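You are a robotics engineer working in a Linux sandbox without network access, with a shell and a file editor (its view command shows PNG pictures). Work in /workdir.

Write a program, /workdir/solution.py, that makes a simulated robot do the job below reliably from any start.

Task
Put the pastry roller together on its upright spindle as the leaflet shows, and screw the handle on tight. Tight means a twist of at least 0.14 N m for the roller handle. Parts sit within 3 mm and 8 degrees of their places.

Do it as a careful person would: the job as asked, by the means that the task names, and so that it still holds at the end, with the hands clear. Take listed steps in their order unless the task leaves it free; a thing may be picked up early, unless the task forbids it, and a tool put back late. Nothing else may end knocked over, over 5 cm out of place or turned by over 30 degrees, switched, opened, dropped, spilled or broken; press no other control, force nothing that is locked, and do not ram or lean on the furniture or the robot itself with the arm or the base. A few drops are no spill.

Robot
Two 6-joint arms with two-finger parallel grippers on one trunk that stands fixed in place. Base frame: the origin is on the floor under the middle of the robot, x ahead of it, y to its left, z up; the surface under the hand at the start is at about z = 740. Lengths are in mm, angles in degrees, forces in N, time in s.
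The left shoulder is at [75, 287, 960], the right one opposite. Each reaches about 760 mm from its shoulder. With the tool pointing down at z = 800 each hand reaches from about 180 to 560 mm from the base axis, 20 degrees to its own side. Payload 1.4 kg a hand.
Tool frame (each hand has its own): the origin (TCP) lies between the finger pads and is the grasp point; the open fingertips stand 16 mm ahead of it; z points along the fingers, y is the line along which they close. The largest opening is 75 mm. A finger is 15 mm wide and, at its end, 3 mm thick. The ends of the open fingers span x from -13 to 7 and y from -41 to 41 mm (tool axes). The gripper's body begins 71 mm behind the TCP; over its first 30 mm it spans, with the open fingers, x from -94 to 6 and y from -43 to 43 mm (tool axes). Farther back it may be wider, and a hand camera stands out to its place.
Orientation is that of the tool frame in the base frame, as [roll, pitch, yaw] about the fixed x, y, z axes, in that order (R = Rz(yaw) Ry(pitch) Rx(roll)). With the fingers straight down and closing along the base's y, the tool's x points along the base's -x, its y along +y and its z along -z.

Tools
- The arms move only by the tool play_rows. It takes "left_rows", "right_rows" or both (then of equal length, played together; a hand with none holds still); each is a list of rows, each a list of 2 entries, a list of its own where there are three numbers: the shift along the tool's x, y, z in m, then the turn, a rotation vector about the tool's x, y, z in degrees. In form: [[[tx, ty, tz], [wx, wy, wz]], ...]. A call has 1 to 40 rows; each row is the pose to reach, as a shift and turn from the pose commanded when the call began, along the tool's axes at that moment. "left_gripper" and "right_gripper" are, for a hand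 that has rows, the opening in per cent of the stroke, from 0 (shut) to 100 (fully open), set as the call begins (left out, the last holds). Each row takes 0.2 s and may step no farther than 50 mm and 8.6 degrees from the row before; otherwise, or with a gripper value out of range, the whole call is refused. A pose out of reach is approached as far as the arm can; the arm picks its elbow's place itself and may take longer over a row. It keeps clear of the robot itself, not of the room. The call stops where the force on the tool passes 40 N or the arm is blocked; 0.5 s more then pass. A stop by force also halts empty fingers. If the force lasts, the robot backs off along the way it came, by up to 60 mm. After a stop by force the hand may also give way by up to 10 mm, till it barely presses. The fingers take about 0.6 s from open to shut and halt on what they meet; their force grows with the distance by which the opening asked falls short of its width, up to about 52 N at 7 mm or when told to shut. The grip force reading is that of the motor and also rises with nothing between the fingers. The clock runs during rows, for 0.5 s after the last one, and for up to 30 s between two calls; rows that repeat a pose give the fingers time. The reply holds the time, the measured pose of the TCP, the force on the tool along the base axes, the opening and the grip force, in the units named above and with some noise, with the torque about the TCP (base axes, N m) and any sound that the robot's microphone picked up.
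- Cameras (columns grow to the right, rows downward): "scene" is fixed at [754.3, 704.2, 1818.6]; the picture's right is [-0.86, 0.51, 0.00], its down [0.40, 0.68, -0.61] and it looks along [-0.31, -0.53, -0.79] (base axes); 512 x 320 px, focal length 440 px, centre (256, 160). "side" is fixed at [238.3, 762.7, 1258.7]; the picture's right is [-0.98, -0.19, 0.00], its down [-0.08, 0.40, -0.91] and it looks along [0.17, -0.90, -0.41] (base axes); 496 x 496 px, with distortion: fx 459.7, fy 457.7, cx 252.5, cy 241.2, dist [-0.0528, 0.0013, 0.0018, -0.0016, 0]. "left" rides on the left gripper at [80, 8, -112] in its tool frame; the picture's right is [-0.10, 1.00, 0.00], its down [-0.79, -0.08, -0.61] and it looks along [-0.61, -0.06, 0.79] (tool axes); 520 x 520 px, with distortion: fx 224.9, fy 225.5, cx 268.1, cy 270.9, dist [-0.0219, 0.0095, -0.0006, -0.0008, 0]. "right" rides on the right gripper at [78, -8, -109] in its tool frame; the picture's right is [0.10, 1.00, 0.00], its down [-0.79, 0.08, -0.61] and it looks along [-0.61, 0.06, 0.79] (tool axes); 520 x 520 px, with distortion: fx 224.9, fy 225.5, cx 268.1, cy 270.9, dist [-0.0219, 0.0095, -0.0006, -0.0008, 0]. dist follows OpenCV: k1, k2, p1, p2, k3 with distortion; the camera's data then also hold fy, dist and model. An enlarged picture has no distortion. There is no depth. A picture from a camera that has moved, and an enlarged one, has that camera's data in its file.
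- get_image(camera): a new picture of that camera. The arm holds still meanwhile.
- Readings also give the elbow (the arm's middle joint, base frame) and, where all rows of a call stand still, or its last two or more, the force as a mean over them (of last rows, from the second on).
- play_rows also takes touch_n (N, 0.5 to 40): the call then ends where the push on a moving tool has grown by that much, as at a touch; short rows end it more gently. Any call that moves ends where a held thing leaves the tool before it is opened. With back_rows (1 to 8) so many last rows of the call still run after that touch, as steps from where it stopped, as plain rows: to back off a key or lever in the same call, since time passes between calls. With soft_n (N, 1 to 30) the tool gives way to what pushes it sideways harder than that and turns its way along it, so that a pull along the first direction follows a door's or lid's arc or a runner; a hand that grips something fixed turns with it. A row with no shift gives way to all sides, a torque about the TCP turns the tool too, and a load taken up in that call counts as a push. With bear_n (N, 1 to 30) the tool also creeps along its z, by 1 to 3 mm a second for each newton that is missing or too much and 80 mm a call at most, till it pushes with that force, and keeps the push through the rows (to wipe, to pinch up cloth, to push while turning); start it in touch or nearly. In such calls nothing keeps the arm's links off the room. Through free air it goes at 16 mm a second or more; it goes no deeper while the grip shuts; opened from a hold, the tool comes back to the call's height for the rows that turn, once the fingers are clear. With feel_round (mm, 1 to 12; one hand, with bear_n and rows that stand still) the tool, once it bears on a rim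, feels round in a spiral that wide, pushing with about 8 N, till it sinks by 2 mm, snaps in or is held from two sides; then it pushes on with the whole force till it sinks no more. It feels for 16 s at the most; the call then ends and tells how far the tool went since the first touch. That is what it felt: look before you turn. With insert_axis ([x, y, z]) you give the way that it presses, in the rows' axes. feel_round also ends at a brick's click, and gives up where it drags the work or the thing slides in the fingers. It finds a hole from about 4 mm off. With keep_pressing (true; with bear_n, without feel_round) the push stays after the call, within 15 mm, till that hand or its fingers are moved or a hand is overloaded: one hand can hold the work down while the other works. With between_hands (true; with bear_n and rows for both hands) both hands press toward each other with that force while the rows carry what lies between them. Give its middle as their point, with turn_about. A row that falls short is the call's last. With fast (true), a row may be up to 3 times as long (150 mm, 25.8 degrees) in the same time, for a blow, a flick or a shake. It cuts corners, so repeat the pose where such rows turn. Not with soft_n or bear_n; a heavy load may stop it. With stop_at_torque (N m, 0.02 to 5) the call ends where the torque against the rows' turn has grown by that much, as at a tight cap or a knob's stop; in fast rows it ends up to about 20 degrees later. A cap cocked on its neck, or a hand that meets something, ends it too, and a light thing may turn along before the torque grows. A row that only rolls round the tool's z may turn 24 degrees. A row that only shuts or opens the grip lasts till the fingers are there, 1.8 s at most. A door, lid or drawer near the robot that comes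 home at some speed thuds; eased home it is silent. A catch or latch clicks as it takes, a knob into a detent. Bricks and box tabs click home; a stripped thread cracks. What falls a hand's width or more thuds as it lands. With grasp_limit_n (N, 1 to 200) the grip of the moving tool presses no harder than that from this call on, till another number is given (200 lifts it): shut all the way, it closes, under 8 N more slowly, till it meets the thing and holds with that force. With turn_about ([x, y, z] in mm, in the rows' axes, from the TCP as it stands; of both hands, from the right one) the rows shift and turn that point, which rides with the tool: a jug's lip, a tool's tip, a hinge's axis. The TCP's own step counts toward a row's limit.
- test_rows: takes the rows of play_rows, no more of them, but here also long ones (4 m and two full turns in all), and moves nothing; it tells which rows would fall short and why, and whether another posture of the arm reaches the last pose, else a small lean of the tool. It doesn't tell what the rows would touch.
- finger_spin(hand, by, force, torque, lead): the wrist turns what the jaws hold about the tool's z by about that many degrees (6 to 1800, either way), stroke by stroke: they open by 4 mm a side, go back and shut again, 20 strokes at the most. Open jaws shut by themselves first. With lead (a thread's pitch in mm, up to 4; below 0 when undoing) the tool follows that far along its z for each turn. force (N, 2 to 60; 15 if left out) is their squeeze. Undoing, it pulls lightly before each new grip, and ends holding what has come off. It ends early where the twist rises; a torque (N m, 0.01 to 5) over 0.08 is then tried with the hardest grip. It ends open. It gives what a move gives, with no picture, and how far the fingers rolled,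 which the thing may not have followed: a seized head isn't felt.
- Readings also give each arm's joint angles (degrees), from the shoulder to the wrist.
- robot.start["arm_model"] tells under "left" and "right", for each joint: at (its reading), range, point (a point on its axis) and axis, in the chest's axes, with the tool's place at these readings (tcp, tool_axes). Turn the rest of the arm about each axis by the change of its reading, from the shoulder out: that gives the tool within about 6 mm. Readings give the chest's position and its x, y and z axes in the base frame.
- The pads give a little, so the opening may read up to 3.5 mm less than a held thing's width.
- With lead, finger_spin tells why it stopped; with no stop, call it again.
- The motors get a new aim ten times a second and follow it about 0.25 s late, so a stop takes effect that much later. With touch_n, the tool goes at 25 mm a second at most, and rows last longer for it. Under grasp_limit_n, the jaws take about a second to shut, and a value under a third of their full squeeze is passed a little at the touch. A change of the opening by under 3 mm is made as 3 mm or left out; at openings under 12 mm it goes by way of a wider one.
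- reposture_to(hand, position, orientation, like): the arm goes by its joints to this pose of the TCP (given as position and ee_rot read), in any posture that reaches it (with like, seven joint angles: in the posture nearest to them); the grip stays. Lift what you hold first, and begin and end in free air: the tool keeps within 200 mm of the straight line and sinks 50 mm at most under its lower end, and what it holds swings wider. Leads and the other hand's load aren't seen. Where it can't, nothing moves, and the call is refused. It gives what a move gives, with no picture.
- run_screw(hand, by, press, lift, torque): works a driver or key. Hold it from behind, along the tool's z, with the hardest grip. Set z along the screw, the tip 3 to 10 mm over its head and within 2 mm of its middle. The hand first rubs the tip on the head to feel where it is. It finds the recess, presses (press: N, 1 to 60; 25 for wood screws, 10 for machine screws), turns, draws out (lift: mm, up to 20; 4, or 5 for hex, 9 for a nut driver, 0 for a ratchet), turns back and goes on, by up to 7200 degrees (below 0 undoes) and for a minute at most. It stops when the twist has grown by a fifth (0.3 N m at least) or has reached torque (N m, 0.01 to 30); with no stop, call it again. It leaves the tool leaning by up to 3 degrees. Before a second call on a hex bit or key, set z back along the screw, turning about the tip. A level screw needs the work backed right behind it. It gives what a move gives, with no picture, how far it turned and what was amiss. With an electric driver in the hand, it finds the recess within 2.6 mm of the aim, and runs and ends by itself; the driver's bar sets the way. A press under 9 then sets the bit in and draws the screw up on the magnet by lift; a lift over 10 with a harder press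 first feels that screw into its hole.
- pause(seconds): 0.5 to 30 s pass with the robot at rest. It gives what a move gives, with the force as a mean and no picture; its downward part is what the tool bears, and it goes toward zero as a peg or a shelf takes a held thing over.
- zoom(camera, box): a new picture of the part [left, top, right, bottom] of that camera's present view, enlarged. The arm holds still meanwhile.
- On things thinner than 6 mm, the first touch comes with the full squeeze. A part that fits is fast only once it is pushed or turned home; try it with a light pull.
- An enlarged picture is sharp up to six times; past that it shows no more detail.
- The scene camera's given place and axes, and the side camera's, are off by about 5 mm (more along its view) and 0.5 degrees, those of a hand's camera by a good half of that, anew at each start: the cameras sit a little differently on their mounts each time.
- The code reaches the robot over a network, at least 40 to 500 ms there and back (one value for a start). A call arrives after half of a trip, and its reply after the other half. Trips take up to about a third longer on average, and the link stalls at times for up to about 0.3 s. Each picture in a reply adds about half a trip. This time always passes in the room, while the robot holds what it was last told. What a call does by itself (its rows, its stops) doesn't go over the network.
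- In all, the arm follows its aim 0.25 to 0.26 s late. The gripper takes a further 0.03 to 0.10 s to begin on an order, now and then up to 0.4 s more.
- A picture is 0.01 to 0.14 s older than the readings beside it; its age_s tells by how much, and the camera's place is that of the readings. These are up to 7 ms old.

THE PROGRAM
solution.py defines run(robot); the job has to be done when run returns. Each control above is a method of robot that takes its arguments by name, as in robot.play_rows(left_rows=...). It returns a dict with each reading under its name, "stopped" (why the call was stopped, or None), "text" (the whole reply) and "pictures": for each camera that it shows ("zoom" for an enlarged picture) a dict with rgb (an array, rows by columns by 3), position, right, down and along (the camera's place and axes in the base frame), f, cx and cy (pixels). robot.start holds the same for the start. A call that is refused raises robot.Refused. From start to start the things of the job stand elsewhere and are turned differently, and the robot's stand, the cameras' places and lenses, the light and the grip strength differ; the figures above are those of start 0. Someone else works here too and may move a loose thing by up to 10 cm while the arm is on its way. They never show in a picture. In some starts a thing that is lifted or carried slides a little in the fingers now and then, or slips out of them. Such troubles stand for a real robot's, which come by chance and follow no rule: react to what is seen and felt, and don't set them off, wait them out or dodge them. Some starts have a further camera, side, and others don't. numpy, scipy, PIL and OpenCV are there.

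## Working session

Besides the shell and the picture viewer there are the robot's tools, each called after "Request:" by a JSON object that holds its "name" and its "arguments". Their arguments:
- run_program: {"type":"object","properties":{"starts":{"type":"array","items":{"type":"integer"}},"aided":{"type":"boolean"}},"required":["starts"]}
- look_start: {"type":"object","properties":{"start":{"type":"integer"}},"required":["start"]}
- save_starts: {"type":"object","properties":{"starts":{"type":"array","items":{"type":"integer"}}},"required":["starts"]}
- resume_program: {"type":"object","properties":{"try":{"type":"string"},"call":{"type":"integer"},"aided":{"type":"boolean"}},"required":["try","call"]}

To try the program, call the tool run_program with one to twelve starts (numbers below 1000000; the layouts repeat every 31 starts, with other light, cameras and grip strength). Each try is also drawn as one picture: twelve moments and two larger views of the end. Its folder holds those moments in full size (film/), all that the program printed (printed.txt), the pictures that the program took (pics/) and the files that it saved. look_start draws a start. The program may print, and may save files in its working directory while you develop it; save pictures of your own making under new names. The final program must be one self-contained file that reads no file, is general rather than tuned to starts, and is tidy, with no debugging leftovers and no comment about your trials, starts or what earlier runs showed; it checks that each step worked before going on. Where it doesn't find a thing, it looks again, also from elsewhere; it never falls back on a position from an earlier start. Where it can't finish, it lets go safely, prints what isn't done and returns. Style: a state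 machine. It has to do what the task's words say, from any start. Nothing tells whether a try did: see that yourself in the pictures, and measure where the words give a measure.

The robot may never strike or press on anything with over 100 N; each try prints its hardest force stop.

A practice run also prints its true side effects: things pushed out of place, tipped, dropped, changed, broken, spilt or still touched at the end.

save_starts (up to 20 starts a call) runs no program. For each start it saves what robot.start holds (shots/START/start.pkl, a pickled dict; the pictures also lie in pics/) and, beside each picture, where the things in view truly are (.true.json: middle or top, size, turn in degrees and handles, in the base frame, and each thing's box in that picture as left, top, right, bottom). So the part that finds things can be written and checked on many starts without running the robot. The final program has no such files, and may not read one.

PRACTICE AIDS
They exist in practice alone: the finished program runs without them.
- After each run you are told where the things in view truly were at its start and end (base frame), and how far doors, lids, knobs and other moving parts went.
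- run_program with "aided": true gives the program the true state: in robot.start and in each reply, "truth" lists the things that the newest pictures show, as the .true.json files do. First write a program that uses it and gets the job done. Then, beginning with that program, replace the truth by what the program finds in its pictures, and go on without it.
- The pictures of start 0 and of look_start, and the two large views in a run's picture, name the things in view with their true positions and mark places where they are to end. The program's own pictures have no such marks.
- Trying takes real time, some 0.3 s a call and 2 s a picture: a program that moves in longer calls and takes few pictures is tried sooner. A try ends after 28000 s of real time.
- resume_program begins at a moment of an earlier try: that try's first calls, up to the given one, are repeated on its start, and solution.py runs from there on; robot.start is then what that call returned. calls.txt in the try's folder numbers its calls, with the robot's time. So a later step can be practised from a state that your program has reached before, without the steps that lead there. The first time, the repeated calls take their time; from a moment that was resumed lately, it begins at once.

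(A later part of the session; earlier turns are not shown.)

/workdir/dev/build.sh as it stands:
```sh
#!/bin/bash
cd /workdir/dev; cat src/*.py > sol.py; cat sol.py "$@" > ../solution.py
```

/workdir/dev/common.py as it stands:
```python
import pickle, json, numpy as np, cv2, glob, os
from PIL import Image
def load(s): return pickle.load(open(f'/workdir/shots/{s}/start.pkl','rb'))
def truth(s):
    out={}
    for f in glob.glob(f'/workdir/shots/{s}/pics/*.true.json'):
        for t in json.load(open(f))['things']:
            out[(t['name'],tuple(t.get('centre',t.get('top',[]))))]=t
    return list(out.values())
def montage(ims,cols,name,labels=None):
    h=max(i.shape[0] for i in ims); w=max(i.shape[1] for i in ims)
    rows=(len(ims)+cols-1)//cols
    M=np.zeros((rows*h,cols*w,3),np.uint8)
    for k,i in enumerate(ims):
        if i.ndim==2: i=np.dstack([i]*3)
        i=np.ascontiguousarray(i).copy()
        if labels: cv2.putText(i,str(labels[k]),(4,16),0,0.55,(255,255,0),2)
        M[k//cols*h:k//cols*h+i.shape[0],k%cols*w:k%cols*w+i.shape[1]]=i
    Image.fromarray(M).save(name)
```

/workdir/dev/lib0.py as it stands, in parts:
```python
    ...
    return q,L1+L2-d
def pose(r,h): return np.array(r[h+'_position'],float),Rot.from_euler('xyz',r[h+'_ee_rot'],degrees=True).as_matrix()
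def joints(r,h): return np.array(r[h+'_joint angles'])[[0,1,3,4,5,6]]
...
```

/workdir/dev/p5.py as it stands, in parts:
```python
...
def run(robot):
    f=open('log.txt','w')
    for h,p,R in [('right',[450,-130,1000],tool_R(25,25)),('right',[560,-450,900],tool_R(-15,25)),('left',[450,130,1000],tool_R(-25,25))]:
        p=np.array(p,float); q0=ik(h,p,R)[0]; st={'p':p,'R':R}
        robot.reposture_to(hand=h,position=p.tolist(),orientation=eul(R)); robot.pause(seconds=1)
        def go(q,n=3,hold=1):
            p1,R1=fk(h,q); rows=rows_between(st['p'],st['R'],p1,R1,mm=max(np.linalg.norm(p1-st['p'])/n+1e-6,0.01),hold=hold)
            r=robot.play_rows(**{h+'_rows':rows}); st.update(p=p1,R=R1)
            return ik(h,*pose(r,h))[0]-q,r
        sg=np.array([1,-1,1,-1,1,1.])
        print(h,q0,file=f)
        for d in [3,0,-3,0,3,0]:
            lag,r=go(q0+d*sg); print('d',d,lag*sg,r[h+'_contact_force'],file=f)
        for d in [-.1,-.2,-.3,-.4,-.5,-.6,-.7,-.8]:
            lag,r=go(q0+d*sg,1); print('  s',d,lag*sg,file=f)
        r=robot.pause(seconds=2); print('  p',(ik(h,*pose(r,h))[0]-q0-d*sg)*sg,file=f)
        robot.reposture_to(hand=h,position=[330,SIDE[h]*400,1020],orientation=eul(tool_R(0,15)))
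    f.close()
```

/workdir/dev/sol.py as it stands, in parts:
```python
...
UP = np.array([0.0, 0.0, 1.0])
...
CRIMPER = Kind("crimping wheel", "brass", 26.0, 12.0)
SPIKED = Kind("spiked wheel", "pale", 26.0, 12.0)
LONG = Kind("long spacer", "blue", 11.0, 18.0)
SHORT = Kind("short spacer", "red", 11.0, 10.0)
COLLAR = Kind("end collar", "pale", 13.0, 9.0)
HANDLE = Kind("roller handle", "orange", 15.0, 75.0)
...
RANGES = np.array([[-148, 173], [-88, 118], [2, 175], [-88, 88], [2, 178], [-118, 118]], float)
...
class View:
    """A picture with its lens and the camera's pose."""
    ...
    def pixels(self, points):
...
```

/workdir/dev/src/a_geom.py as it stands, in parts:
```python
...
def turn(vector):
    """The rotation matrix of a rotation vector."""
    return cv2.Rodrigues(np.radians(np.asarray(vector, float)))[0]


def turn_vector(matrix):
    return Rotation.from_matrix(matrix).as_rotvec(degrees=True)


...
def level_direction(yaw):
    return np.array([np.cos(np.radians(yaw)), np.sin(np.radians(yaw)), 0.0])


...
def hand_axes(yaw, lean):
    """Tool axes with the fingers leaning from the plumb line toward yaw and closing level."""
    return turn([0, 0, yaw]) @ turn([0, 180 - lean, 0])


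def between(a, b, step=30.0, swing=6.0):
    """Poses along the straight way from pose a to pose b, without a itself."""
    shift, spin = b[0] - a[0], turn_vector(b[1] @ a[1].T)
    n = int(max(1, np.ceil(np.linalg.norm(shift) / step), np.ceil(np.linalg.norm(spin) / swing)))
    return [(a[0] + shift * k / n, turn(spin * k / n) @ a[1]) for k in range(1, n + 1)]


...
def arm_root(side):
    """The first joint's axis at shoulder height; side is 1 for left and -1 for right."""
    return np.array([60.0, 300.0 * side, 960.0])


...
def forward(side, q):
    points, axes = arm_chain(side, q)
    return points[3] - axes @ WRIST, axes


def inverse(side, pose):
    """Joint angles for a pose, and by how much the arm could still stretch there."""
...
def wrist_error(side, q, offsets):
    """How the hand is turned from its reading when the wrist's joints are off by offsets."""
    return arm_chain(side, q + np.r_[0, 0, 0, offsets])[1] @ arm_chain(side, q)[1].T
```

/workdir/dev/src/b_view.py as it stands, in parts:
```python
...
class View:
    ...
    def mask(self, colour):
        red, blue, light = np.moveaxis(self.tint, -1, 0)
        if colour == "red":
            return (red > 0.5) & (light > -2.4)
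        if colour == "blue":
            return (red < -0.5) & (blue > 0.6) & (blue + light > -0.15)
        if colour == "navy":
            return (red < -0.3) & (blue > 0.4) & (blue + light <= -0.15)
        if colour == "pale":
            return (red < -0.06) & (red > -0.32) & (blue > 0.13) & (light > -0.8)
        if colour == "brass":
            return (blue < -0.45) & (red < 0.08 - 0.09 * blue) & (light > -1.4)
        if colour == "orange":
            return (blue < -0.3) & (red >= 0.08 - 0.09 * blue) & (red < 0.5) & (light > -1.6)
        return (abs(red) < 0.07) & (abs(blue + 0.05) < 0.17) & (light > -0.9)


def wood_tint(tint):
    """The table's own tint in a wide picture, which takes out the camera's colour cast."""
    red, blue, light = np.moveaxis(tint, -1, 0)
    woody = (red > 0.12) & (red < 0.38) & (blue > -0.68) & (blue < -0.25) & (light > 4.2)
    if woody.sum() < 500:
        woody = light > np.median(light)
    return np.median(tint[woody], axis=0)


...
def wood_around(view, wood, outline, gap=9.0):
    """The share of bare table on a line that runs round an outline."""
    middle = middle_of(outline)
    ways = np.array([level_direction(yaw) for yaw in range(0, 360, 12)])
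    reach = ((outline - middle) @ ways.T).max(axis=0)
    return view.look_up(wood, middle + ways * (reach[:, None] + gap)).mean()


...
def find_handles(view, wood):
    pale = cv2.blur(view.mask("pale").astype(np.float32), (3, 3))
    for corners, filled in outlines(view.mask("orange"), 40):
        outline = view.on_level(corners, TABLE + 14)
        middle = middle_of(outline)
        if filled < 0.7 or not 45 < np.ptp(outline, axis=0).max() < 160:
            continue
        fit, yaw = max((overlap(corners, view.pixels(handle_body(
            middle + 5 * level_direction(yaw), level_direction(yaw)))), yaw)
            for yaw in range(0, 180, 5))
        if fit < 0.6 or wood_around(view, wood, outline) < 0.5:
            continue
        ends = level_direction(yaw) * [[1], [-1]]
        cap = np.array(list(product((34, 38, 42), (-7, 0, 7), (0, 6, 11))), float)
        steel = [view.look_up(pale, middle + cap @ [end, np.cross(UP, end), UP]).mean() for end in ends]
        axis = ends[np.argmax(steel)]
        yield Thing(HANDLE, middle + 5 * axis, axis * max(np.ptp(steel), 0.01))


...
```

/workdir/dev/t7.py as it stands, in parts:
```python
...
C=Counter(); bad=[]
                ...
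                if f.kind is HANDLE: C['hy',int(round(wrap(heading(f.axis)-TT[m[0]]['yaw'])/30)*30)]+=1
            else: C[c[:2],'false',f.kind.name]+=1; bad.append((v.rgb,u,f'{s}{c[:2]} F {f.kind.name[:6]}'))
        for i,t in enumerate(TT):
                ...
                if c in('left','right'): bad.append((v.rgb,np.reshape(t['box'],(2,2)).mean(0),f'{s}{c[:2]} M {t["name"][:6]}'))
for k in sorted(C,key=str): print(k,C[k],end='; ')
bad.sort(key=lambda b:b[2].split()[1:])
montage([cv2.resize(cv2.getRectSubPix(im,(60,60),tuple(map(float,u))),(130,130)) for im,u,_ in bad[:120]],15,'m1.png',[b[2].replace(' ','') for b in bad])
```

View /workdir/dev/m1.png

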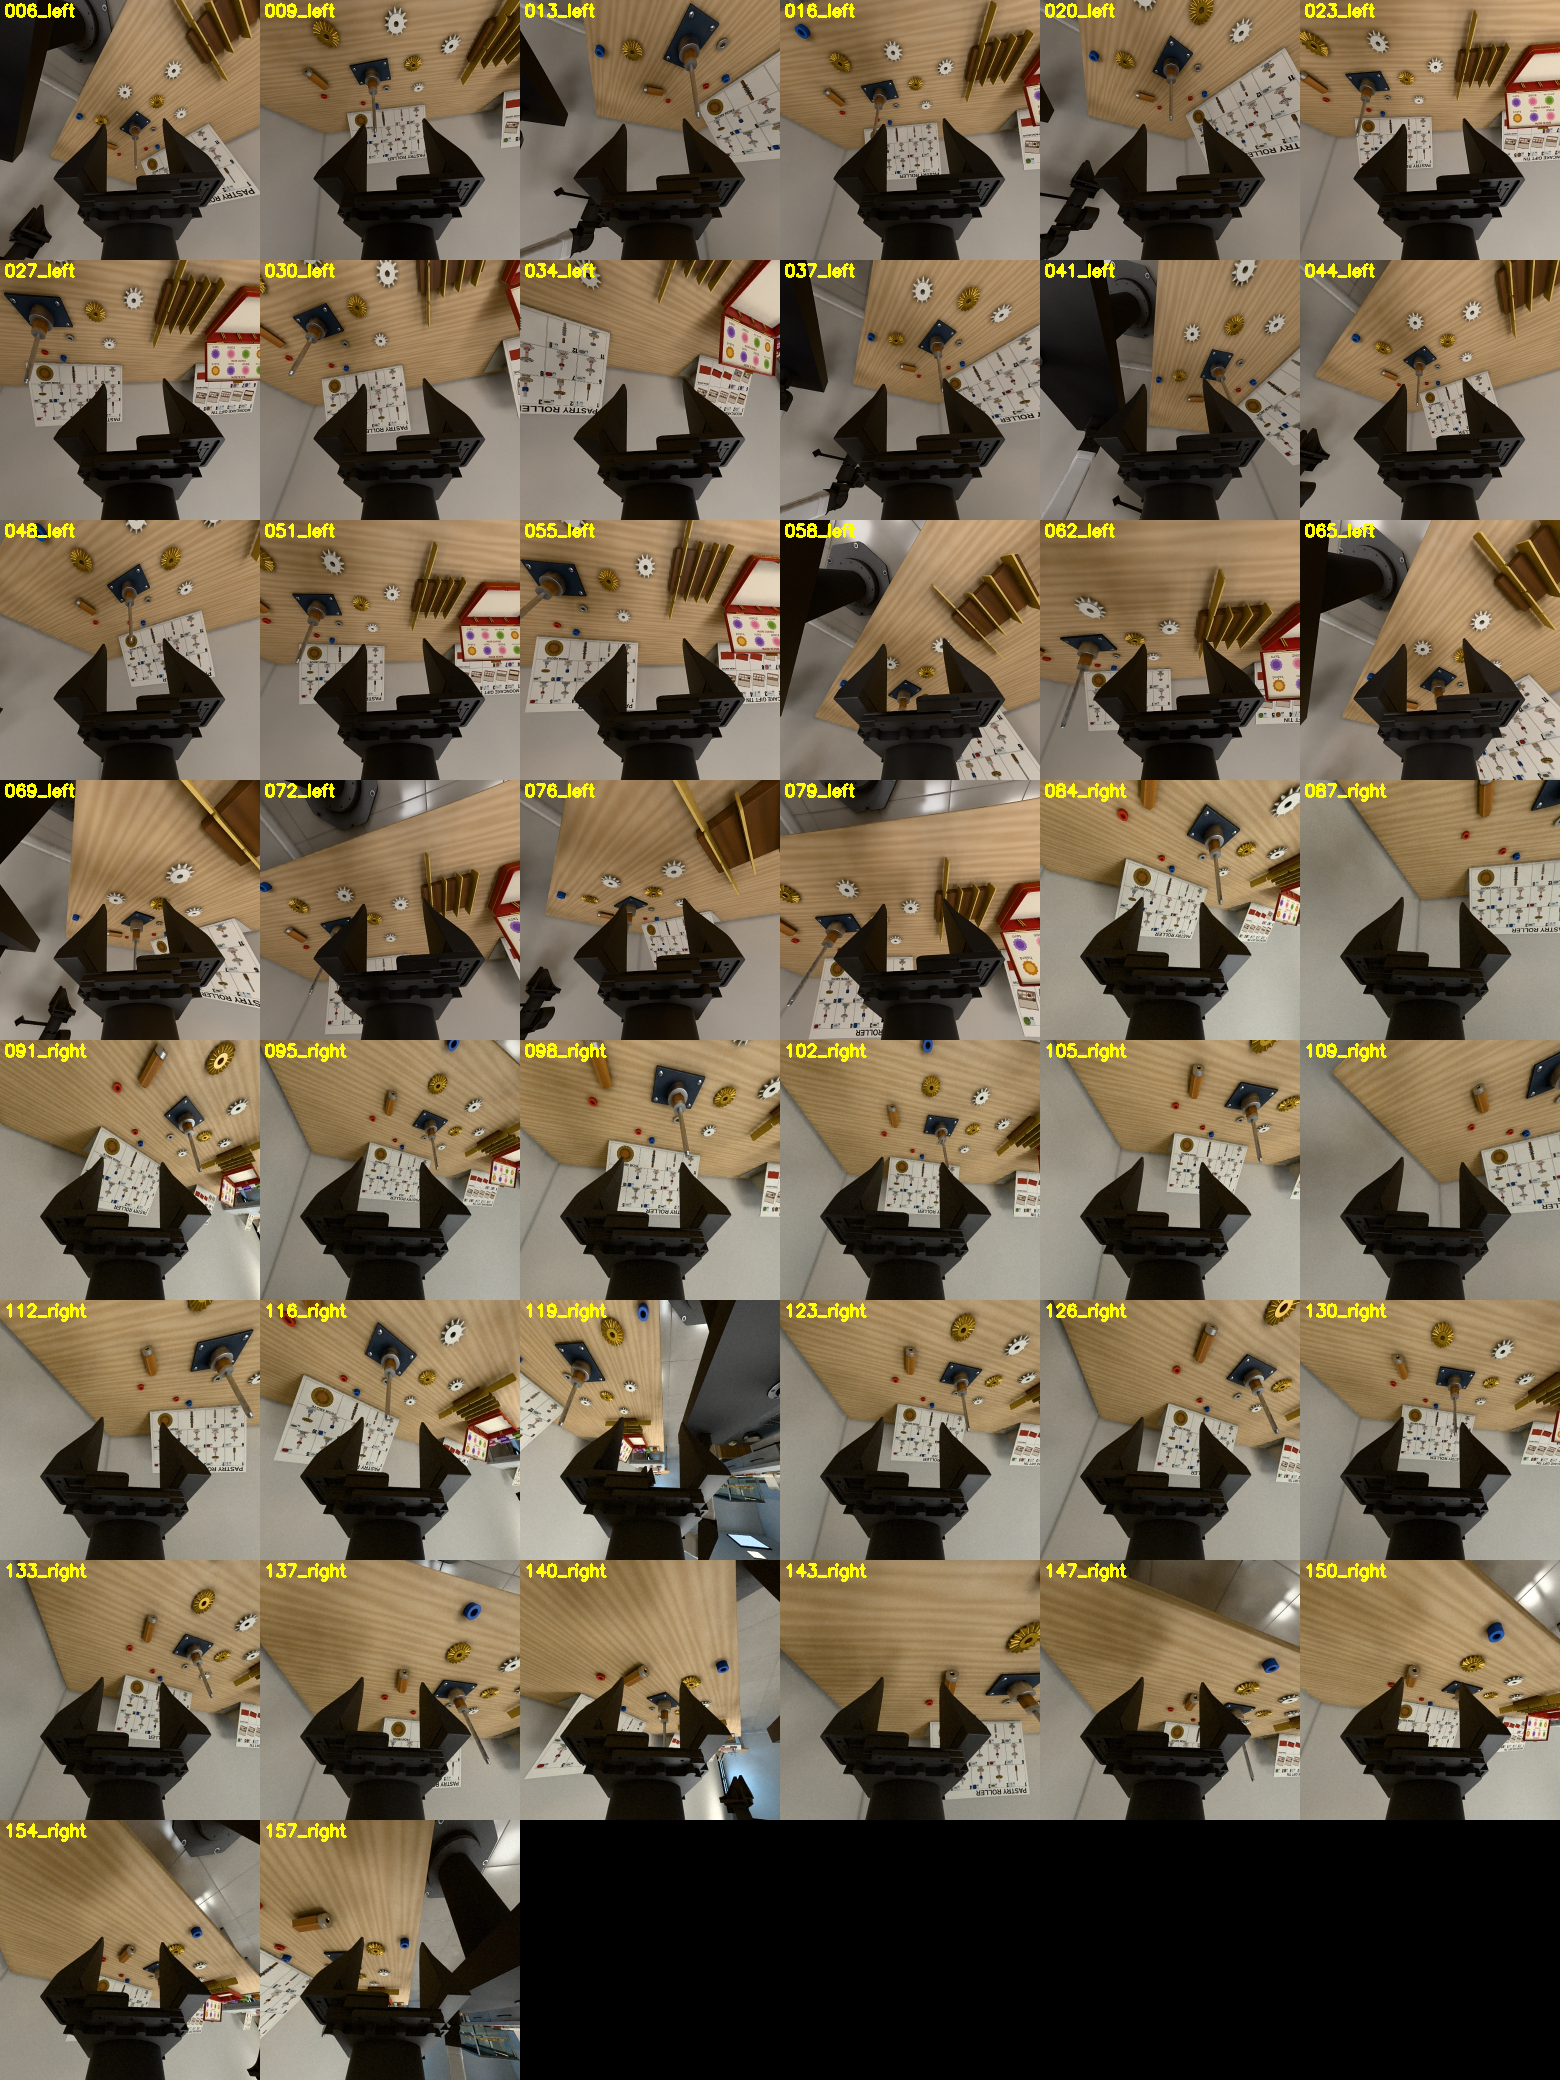

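```bash
cd /workdir/dev; cat > c3.py <<'EOF'
from common import *
from sol import *
import matplotlib; matplotlib.use('Agg')
EOF
python c3.py 2>&1 | tail -1
cat > c3.py <<'EOF'
from common import *
from sol import *
np.set_printoptions(precision=2,suppress=True,linewidth=200)
P={}
for s in list(range(36))+[62,93,124,155]:
    d=load(s)
    for c in ['left','right','scene']:
        v=View(d['pictures'][c])
        for t in json.load(open(f'../shots/{s}/pics/000_{c}.true.json'))['things']:
            if 'box' not in t: continue
            l,tp,r,b=t['box']
            if t['name']=='long spacer':
                T=v.tint[max(tp,0):b,max(l,0):r].reshape(-1,3); T=T[(T[:,0]<-0.3)&(T[:,1]>0.4)]
                if len(T)>5: P.setdefault('blue'+c[:1],[]).append(np.r_[np.median(T,0),np.percentile(T[:,1]+T[:,2],[10,50,90]),np.percentile(T[:,1],90)])
        red,blue,light=np.moveaxis(v.tint,-1,0)
        m=((red<-0.3)&(blue>0.4)).astype('u1'); n,lab,st,ce=cv2.connectedComponentsWithStats(m)
        sp=[t for t in json.load(open(f'../shots/{s}/pics/000_{c}.true.json'))['things'] if 'spindle' in t['name']]
        if sp:
            u=v.pixels([*sp[0]['centre'][:2],748])
            k=[i for i in range(1,n) if np.linalg.norm(ce[i]-u)<35 and st[i,4]>100]
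            if k:
                T=v.tint[lab==k[0]]; P.setdefault('plate'+c[:1],[]).append(np.r_[np.median(T,0),np.percentile(T[:,1]+T[:,2],[10,50,90]),np.percentile(T[:,1],90)])
for k in sorted(P): print(k,len(P[k])); print(np.percentile(P[k],[2,50,98],axis=0))
EOF
python c3.py
```

```text
ModuleNotFoundError: No module named 'matplotlib'
bluel 60
[[-1.15  0.87 -1.29 -0.69 -0.29 -0.13  0.95]
 [-0.94  0.96 -0.93 -0.3   0.02  0.18  1.07]
 [-0.63  1.01 -0.63 -0.09  0.28  0.41  1.24]]
bluer 67
[[-1.11  0.82 -1.2  -0.83 -0.23  0.08  0.98]
 [-0.8   0.96 -0.83 -0.42  0.12  0.33  1.12]
 [-0.54  1.04 -0.44 -0.06  0.41  0.55  1.28]]
blues 79
[[-0.97  0.76 -1.31 -0.87 -0.34 -0.18  0.96]
 [-0.74  0.94 -0.94 -0.35  0.02  0.17  1.1 ]
 [-0.46  1.01 -0.65 -0.09  0.28  0.41  1.22]]
platel 31
[[-0.55  0.43 -1.78 -1.45 -1.25 -1.16  0.46]
 [-0.38  0.51 -1.29 -1.01 -0.79 -0.66  0.55]
 [-0.33  0.62 -1.1  -0.73 -0.56 -0.39  0.69]]
plater 29
[[-0.47  0.42 -1.61 -1.55 -1.05 -0.91  0.44]
 [-0.36  0.49 -1.26 -1.12 -0.77 -0.61  0.55]
 [-0.32  0.6  -0.9  -0.57 -0.4  -0.26  0.67]]
plates 32
[[-0.51  0.42 -1.72 -1.35 -1.14 -1.01  0.45]
 [-0.39  0.52 -1.31 -1.   -0.77 -0.64  0.55]
 [-0.34  0.6  -1.05 -0.74 -0.54 -0.4   0.66]]
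```

```bash
cd /workdir/dev; python - <<'EOF'
s=open('src/b_view.py').read()
s=s.replace('''            return (red < -0.5) & (blue > 0.6) & (blue + light > -0.15)''','''            return (red < -0.4) & (blue > 0.7)''')
s=s.replace('''            return (red < -0.3) & (blue > 0.4) & (blue + light <= -0.15)''','''            return (red < -0.17) & (blue > 0.27) & (blue < 0.8) & (light < -0.8)''')
s=s.replace('''            return (red < -0.06) & (red > -0.32) & (blue > 0.13) & (light > -0.8)''','''            bluish = ndimage.binary_dilation((red < -0.33) & (blue > 0.45), iterations=3)
            return (red < -0.06) & (blue > 0.13) & (light > -0.8) & ~bluish''')
s=s.replace("(red > 0.5) & (light > -2.4)","(red > 0.45) & (light > -2.6)")
open('src/b_view.py','w').write(s)
EOF
./build.sh; python t7.py
```

```text
('hy', -150) 2; ('hy', -180) 54; ('hy', 0) 4; ('hy', 180) 56; ('le', 'false', 'end collar') 14; ('le', 'false', 'roller handle') 21; ('le', 'miss', 'crimping wheel') 7; ('le', 'miss', 'end collar') 3; ('le', 'miss', 'long spacer') 16; ('le', 'miss', 'roller handle') 8; ('le', 'miss', 'short spacer') 7; ('le', 'miss', 'spiked wheel') 3; ('le', 'ok', 'crimping wheel') 66; ('le', 'ok', 'end collar') 29; ('le', 'ok', 'long spacer') 44; ('le', 'ok', 'roller handle') 27; ('le', 'ok', 'short spacer') 55; ('le', 'ok', 'spiked wheel') 109; ('le', 'plate') 22; ('ri', 'false', 'crimping wheel') 2; ('ri', 'false', 'end collar') 14; ('ri', 'false', 'roller handle') 15; ('ri', 'false', 'spiked wheel') 11; ('ri', 'miss', 'crimping wheel') 11; ('ri', 'miss', 'end collar') 6; ('ri', 'miss', 'long spacer') 23; ('ri', 'miss', 'roller handle') 15; ('ri', 'miss', 'short spacer') 12; ('ri', 'miss', 'spiked wheel') 29; ('ri', 'ok', 'crimping wheel') 62; ('ri', 'ok', 'end collar') 31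; ('ri', 'ok', 'long spacer') 48; ('ri', 'ok', 'roller handle') 25; ('ri', 'ok', 'short spacer') 54; ('ri', 'ok', 'spiked wheel') 67; ('ri', 'plate') 23; ('sc', 'false', 'crimping wheel') 2; ('sc', 'false', 'end collar') 24; ('sc', 'false', 'roller handle') 4; ('sc', 'false', 'spiked wheel') 3; ('sc', 'miss', 'crimping wheel') 1; ('sc', 'miss', 'end collar') 5; ('sc', 'miss', 'long spacer') 59; ('sc', 'miss', 'roller handle') 5; ('sc', 'miss', 'short spacer') 13; ('sc', 'miss', 'spiked wheel') 2; ('sc', 'ok', 'crimping wheel') 79; ('sc', 'ok', 'end collar') 35; ('sc', 'ok', 'long spacer') 20; ('sc', 'ok', 'roller handle') 35; ('sc', 'ok', 'short spacer') 62; ('sc', 'ok', 'spiked wheel') 118; ('sc', 'plate') 35; ('si', 'false', 'crimping wheel') 2; ('si', 'false', 'end collar') 14; ('si', 'false', 'roller handle') 13; ('si', 'false', 'spiked wheel') 1; ('si', 'miss', 'crimping wheel') 7; ('si', 'miss', 'end collar') 20; ('si', 'miss', 'long spacer') 42; ('si', 'miss', 'roller handle') 11; ('si', 'miss', 'short spacer') 14; ('si', 'miss', 'spiked wheel') 8; ('si', 'ok', 'crimping wheel') 73; ('si', 'ok', 'end collar') 19; ('si', 'ok', 'long spacer') 35; ('si', 'ok', 'roller handle') 29; ('si', 'ok', 'short spacer') 61; ('si', 'ok', 'spiked wheel') 110; ('si', 'plate') 30; 
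```

View /workdir/dev/m1.png

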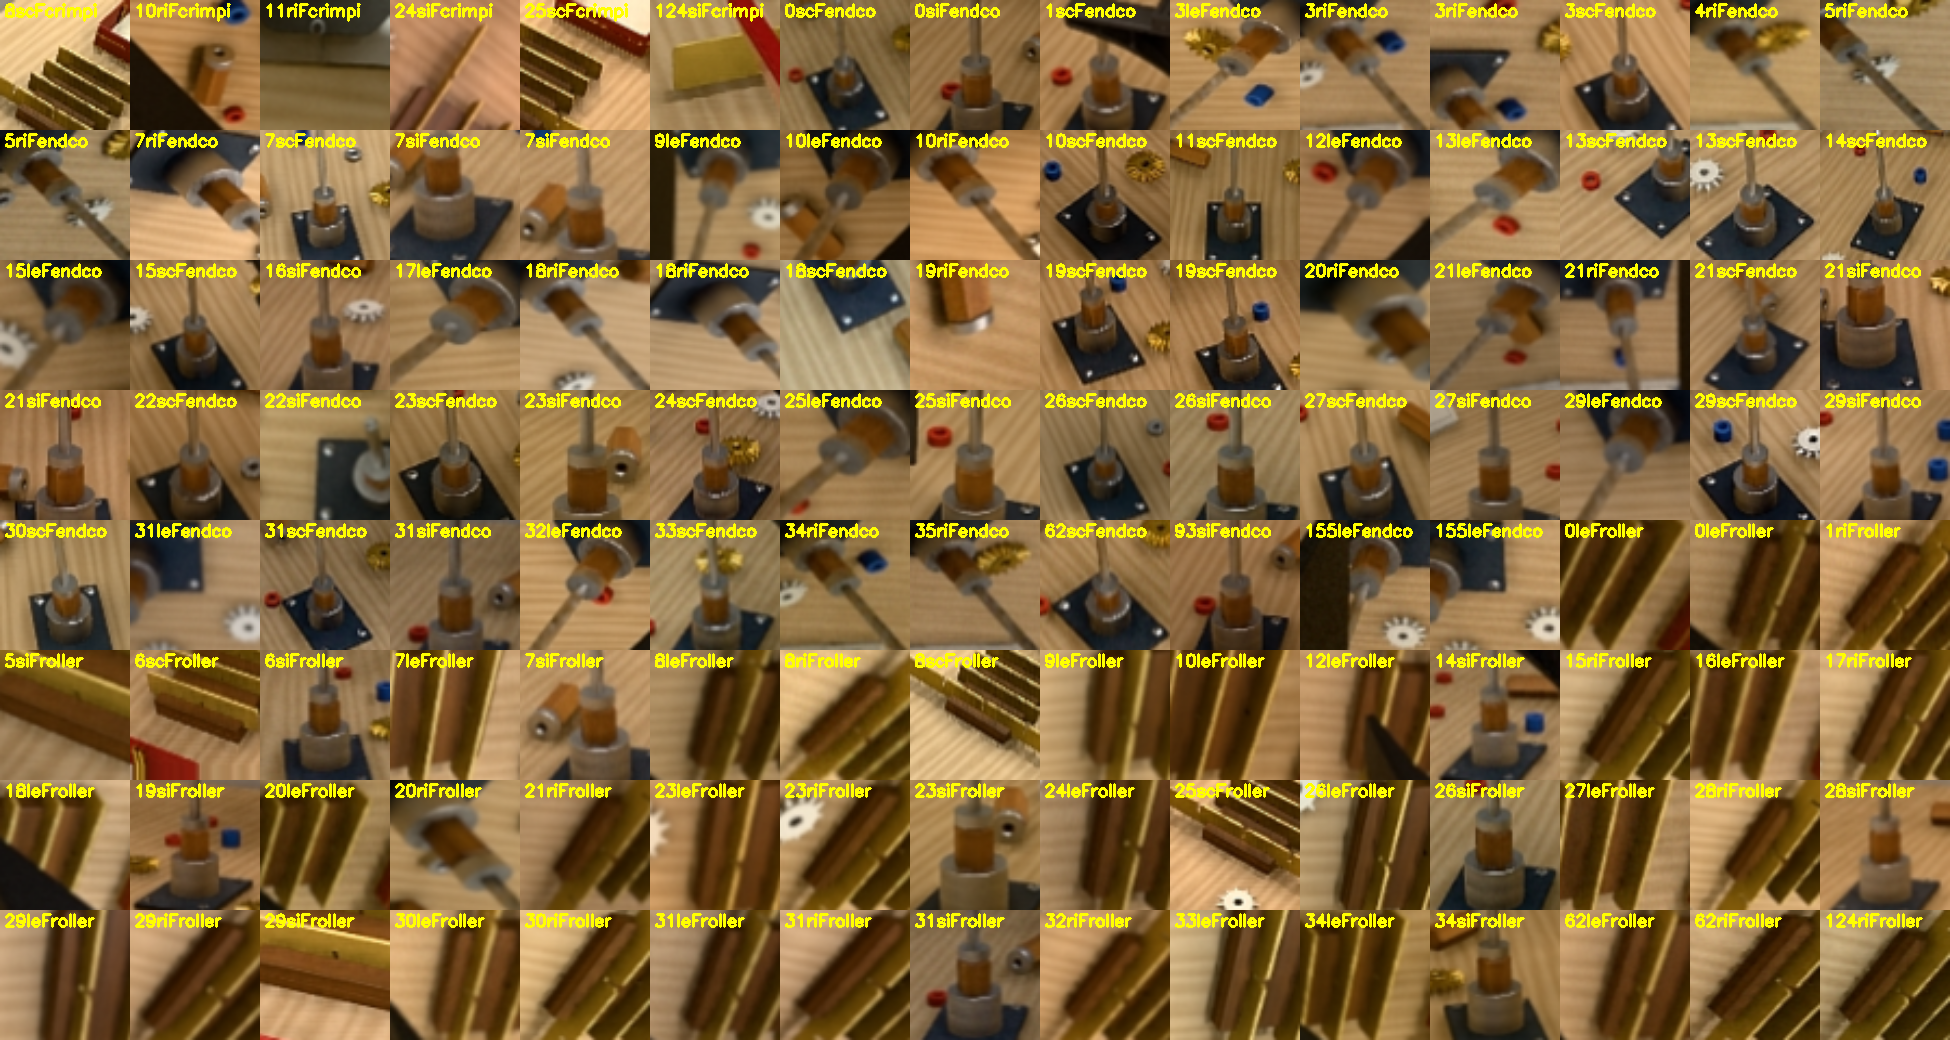

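```bash
cd /workdir/dev; python - <<'EOF'
s=open('src/b_view.py').read()
s=s.replace('''            return (red < -0.4) & (blue > 0.7)''','''            return grown((red < -0.4) & (blue > 0.7)) & (blue > 0.42)''')
s=s.replace("return (red > 0.45) & (light > -2.6)","return grown((red > 0.45) & (light > -2.6)) & (red > 0.3)")
s=s.replace('''            bluish = ndimage.binary_dilation((red < -0.33) & (blue > 0.45), iterations=3)
            return (red < -0.06) & (blue > 0.13) & (light > -0.8) & ~bluish''','''            bluish = grown((red < -0.33) & (blue > 0.45), 3)
            return (red < -0.06) & (blue > 0.13) & (light > -0.8) & ~bluish''')
s=s.replace('''def wood_tint(tint):''','''def grown(mask, by=2):
    return ndimage.binary_dilation(mask, iterations=by)


def wood_tint(tint):''')
s=s.replace("if fit < 0.6 or wood_around(view, wood, outline) < 0.5:","if fit < 0.6 or wood_around(view, wood, outline) < 0.65:")
open('src/b_view.py','w').write(s)
s=open('t7.py').read()
s=s.replace("else: C[c[:2],'false'","elif any('spindle' in t['name'] and t['box'][0]-8<=u[0]<=t['box'][2]+8 and t['box'][1]-8<=u[1]<=t['box'][3]+8 for t in TT): pass\n            else: C[c[:2],'false'")
s=s.replace("for k in sorted(C,key=str): print(k,C[k],end='; ')","""for c in ['le','ri','sc','si']: print(c,'plate',C[c,'plate'],[(k.name[:6],C[c,'ok',k.name],C[c,'miss',k.name],C[c,'false',k.name]) for k in (CRIMPER,SPIKED,LONG,SHORT,COLLAR,HANDLE)])""")
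s=s.replace("(130,130)","(100,100)").replace("bad[:120]],15","bad[:128]],16")
open('t7.py','w').write(s)
EOF
./build.sh; python t7.py
```

```text
le plate 22 [('crimpi', 66, 7, 0), ('spiked', 109, 3, 0), ('long s', 57, 3, 0), ('short ', 57, 5, 0), ('end co', 29, 3, 5), ('roller', 24, 11, 0)]
ri plate 23 [('crimpi', 62, 11, 2), ('spiked', 67, 29, 5), ('long s', 64, 7, 0), ('short ', 58, 8, 0), ('end co', 31, 6, 4), ('roller', 23, 17, 0)]
sc plate 35 [('crimpi', 79, 1, 2), ('spiked', 118, 2, 0), ('long s', 79, 0, 0), ('short ', 73, 2, 2), ('end co', 35, 5, 5), ('roller', 34, 6, 0)]
si plate 30 [('crimpi', 73, 7, 2), ('spiked', 110, 8, 0), ('long s', 71, 6, 0), ('short ', 70, 5, 0), ('end co', 19, 20, 2), ('roller', 27, 13, 1)]
```

View /workdir/dev/m1.png

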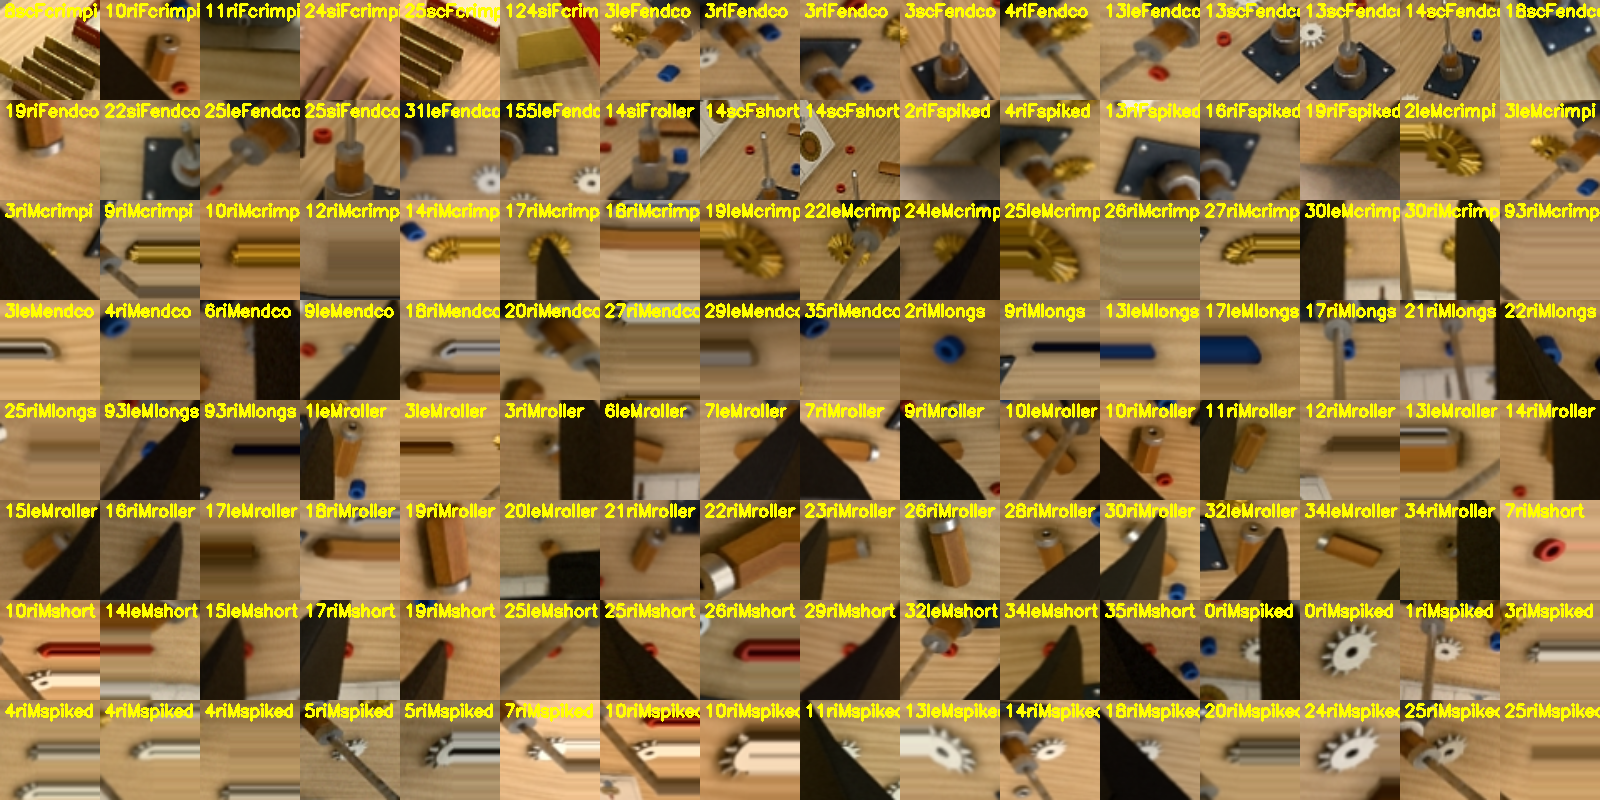

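```bash
cd /workdir/dev; cat > src/c_arm.py <<'EOF'
# ---------------------------------------------------------------------------- the arms

FRICTION = np.array([0.42, 1.2, 1.25, 1.3, 1.15, 0.9])  # how far each moving joint trails its aim


class Setback(Exception):
    """A step did not work out; the message says what was seen or felt."""


class Arm:
    """An arm with its calibration, and moves that allow for the friction in its joints."""

    def __init__(self, robot, name):
        self.robot, self.name, self.side = robot, name, 1 if name == "left" else -1
        self.offsets = np.zeros(3)  # zero errors of the wrist's joints
        self.shift = np.zeros(3)    # from the TCP as read to the true one
        self.mount = np.zeros(3)    # from the camera's given place to its true one, tool axes
        self.lag = np.array([-FRICTION, FRICTION])  # aim less reading, going back and forth
        self.forth = np.zeros(6, int)
        self.aim = self.wood = None
        self.note(robot.start)

    def note(self, reply):
        axes = Rotation.from_euler("xyz", reply[self.name + "_ee_rot"], degrees=True).as_matrix()
        self.read = np.array(reply[self.name + "_position"], float), axes
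        self.q = inverse(self.side, self.read)[0]
        self.gap = reply[self.name + "_finger_gap"]
        self.force = np.array(reply[self.name + "_contact_force"], float)
        self.reply = reply

    def pose_at(self, q):
        point, axes = forward(self.side, q)
        return point + self.shift, wrist_error(self.side, q, self.offsets) @ axes

    @property
    def pose(self):
        return self.pose_at(self.q)

    def joints_for(self, pose):
        """The joint readings that put the tool truly at a pose; None if there are none."""
        axes = pose[1]
        for _ in range(3):
            q, stretch = inverse(self.side, (pose[0] - self.shift, axes))
            axes = wrist_error(self.side, q, self.offsets).T @ pose[1]
        inside = np.all(q > RANGES[:, 0] + 3) and np.all(q < RANGES[:, 1] - 3)
        return q if inside and stretch > 1.5 else None

    def line(self, goal, step=30.0, start=None):
        """The joint path along the straight way to a pose."""
        path = [self.joints_for(pose) for pose in between(start or self.pose, goal, step, step / 5)]
        if any(q is None for q in path):
            raise Setback(f"the {self.name} arm can't reach that way")
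        return path

    def rows_to(self, aims, start):
        return [[(start[1].T @ (point - start[0]) / 1000).tolist(),
                 turn_vector(start[1].T @ axes).tolist()] for point, axes in aims]

    def play(self, aims, **options):
        """Command a run of poses; say whether the call went to its end."""
        steps, last = [], self.aim
        for aim in aims:
            steps += between(last, aim, 48.0, 8.3)
            last = aim
        for first in range(0, len(steps), 40):
            batch = steps[first:first + 40]
            self.note(self.robot.play_rows(**{self.name + "_rows": self.rows_to(batch, self.aim)},
                                           **options))
            self.aim = batch[-1]
            if self.reply["stopped"]:
                return False
        return True

    def follow(self, path, **options):
        """Go along a joint path, each joint led by as much as it trails."""
        aims, last, run = [], self.q, np.zeros(6)
        for q in path:
            forth = np.where(abs(q - last) > 0.02, q > last, self.forth).astype(int)
            lag = self.lag[forth, range(6)]
            if not aims:
                aims.append(forward(self.side, last + lag))
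            aims.append(forward(self.side, q + lag))
            run = np.where(forth == self.forth, run, 0) + abs(q - last)
            last, self.forth = q, forth
        done = self.play(aims + [aims[-1]] * 2, **options)
        self.miss = last - self.q
        self.run = run
        return done

    def learn(self):
        """After a move through free air, take in how far the joints that moved fell short."""
        self.lag[self.forth, range(6)] += np.clip(self.miss, -1, 1) * (self.run > 1.0) * 0.7

    def reset_aim(self, q):
        """Command a posture outright, so that the aim is known again."""
        self.aim = forward(self.side, q)
        self.robot.reposture_to(
            hand=self.name, position=self.aim[0].tolist(),
            orientation=Rotation.from_matrix(self.aim[1]).as_euler("xyz", degrees=True).tolist())
        self.note(self.robot.pause(seconds=0.8))
EOF
cat > p6.py <<'EOF'
np.set_printoptions(precision=2,suppress=True,linewidth=200)
def run(robot):
    f=open('log.txt','w'); rng=np.random.default_rng(0)
    arms=[Arm(robot,h) for h in('left','right')]
    for a in arms: a.reset_aim(a.joints_for((np.array([300,a.side*330,1020.]),hand_axes(0,15))))
    a=arms[1]
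    for rad,lean,z in [(470,22,1000),(570,40,1000),(300,20,830)]:
        az=25 if z>900 else 5
        P=arm_root(-1)*[1,1,0]+rad*level_direction(az)+z*UP; R=hand_axes(az,lean)
        a.follow(a.line((P+30*UP*(z<900),R))); a.learn()
        for mode,step in [('down',3),('down',8),('back',3),('back',1.2),('plain',2)]:
            E=[]
            for k in range(7):
                G=P+rng.uniform(-2,2,3)
                if mode=='down':
                    pre=(G+[0,0,22]+8*level_direction(az+90),R)
                    if a.joints_for(pre) is None: print('nr',file=f); break
                    a.follow(a.line(pre,10)+a.line((G+[0,0,22],R),4,pre)+a.line((G,R),step,(G+[0,0,22],R))); a.learn()
                elif mode=='back':
                    q=a.joints_for((G,R)); d=np.array([1.5,-1.5,2,-2,2,-2.]); n=int(12/step)
                    a.follow([a.q+(q+d-a.q)*t for t in(.5,1)]+[q+d*(1-(i+1)/n) for i in range(n)]); a.learn()
                else:
                    a.follow(a.line((G,R),step))
                e=turn([0,0,-az])@(a.pose[0]-G); E.append(np.r_[e,np.linalg.norm(turn_vector(a.pose[1]@R.T))])
            print(rad,mode,step,'first',E[0],'mean',np.mean(E[2:],0),'sd',np.std(E[2:],0),file=f)
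        print(a.lag,file=f)
    print(a.reply['text'],file=f)
EOF
./build.sh p6.py
```

```text
(no output)
```

Request:
{"name": "run_program", "arguments": {"starts": [0,5], "aided": true}}

```text
start 0: the program ran to its end; ended at 327 s after 112 calls; force stops 0; side effects: none; picture: runs/011_start0/film.png
truly, at the start (base frame, mm): crimping wheel middle [302.0, -81.0, 746.0], turned -143.0 degrees; long spacer middle [345.0, 32.0, 749.0], turned 100.0 degrees; spiked wheel middle [570.0, -32.0, 746.0], turned -45.0 degrees; short spacer middle [312.0, -226.0, 745.0], turned -35.0 degrees; spiked wheel middle [523.0, 67.0, 746.0], turned -76.0 degrees; short spacer middle [478.0, -103.0, 745.0], turned -49.0 degrees; spiked wheel middle [303.0, 110.0, 746.0], turned -160.0 degrees; long spacer middle [565.0, -103.0, 749.0], turned 113.0 degrees; crimping wheel middle [441.0, 155.0, 746.0], turned -119.0 degrees; end collar middle [327.0, -286.0, 744.0], turned 49.0 degrees; roller handle middle [395.0, -223.0, 754.0], turned -113.0 degrees; roller spindle middle [434.0, -31.0, 853.0], turned -94.0 degrees; long card divider middle [417.0, 302.0, 766.0], turned -4.0 degrees; short card divider middle [420.0, 338.0, 766.0], turned -4.0 degrees; divider stand middle [421.0, 356.0, 750.0], turned -94.0 degrees; short card divider middle [422.0, 374.0, 766.0], turned -4.0 degrees
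truly, at the end (base frame, mm): crimping wheel middle [302.0, -81.0, 746.0], turned -143.0 degrees; long spacer middle [345.0, 32.0, 749.0], turned 100.0 degrees; spiked wheel middle [570.0, -32.0, 746.0], turned -45.0 degrees; short spacer middle [312.0, -226.0, 745.0], turned -35.0 degrees; spiked wheel middle [523.0, 67.0, 746.0], turned -76.0 degrees; short spacer middle [478.0, -103.0, 745.0], turned -49.0 degrees; spiked wheel middle [303.0, 110.0, 746.0], turned -160.0 degrees; long spacer middle [565.0, -103.0, 749.0], turned 113.0 degrees; crimping wheel middle [441.0, 155.0, 746.0], turned -119.0 degrees; end collar middle [327.0, -286.0, 744.0], turned 49.0 degrees; roller handle middle [395.0, -223.0, 754.0], turned -113.0 degrees; roller spindle middle [434.0, -31.0, 853.0], turned -94.0 degrees; short card divider middle [420.0, 338.0, 766.0], turned -4.0 degrees; long card divider middle [417.0, 302.0, 766.0], turned -4.0 degrees; short card divider middle [422.0, 374.0, 766.0], turned -4.0 degrees; short card divider middle [425.0, 410.0, 766.0], turned -4.0 degrees

start 5: the program ran to its end; ended at 330 s after 112 calls; force stops 0; side effects: none; picture: runs/011_start5/film.png
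truly, at the start (base frame, mm): crimping wheel middle [492.0, 142.0, 746.0], turned -177.0 degrees; long spacer middle [296.0, -103.0, 749.0], turned 42.0 degrees; spiked wheel middle [451.0, 245.0, 746.0], turned 22.0 degrees; short spacer middle [573.0, -219.0, 745.0], turned -175.0 degrees; spiked wheel middle [606.0, 170.0, 746.0], turned 79.0 degrees; short spacer middle [659.0, -84.0, 745.0], turned 130.0 degrees; spiked wheel middle [377.0, 95.0, 746.0], turned 1.0 degrees; long spacer middle [689.0, -28.0, 749.0], turned -37.0 degrees; crimping wheel middle [377.0, -70.0, 746.0], turned -102.0 degrees; end collar middle [583.0, 39.0, 744.0], turned -83.0 degrees; roller handle middle [484.0, -179.0, 754.0], turned 9.0 degrees; roller spindle middle [501.0, 4.0, 853.0], turned -89.0 degrees; long card divider middle [456.0, 334.0, 766.0], turned 1.0 degrees; short card divider middle [455.0, 370.0, 766.0], turned 1.0 degrees; divider stand middle [455.0, 388.0, 750.0], turned -89.0 degrees; short card divider middle [454.0, 406.0, 766.0], turned 1.0 degrees
truly, at the end (base frame, mm): crimping wheel middle [492.0, 142.0, 746.0], turned -177.0 degrees; long spacer middle [296.0, -103.0, 749.0], turned 42.0 degrees; spiked wheel middle [451.0, 245.0, 746.0], turned 22.0 degrees; short spacer middle [573.0, -219.0, 745.0], turned -175.0 degrees; spiked wheel middle [606.0, 170.0, 746.0], turned 79.0 degrees; short spacer middle [659.0, -84.0, 745.0], turned 130.0 degrees; spiked wheel middle [377.0, 95.0, 746.0], turned 1.0 degrees; long spacer middle [689.0, -28.0, 749.0], turned -37.0 degrees; crimping wheel middle [377.0, -70.0, 746.0], turned -102.0 degrees; end collar middle [583.0, 39.0, 744.0], turned -83.0 degrees; roller handle middle [484.0, -179.0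, 754.0], turned 9.0 degrees; long card divider middle [456.0, 334.0, 766.0], turned 1.0 degrees; short card divider middle [455.0, 370.0, 766.0], turned 1.0 degrees; short card divider middle [454.0, 406.0, 766.0], turned 1.0 degrees; roller spindle middle [501.0, 4.0, 853.0], turned -89.0 degrees; divider stand middle [455.0, 388.0, 750.0], turned -89.0 degrees
```

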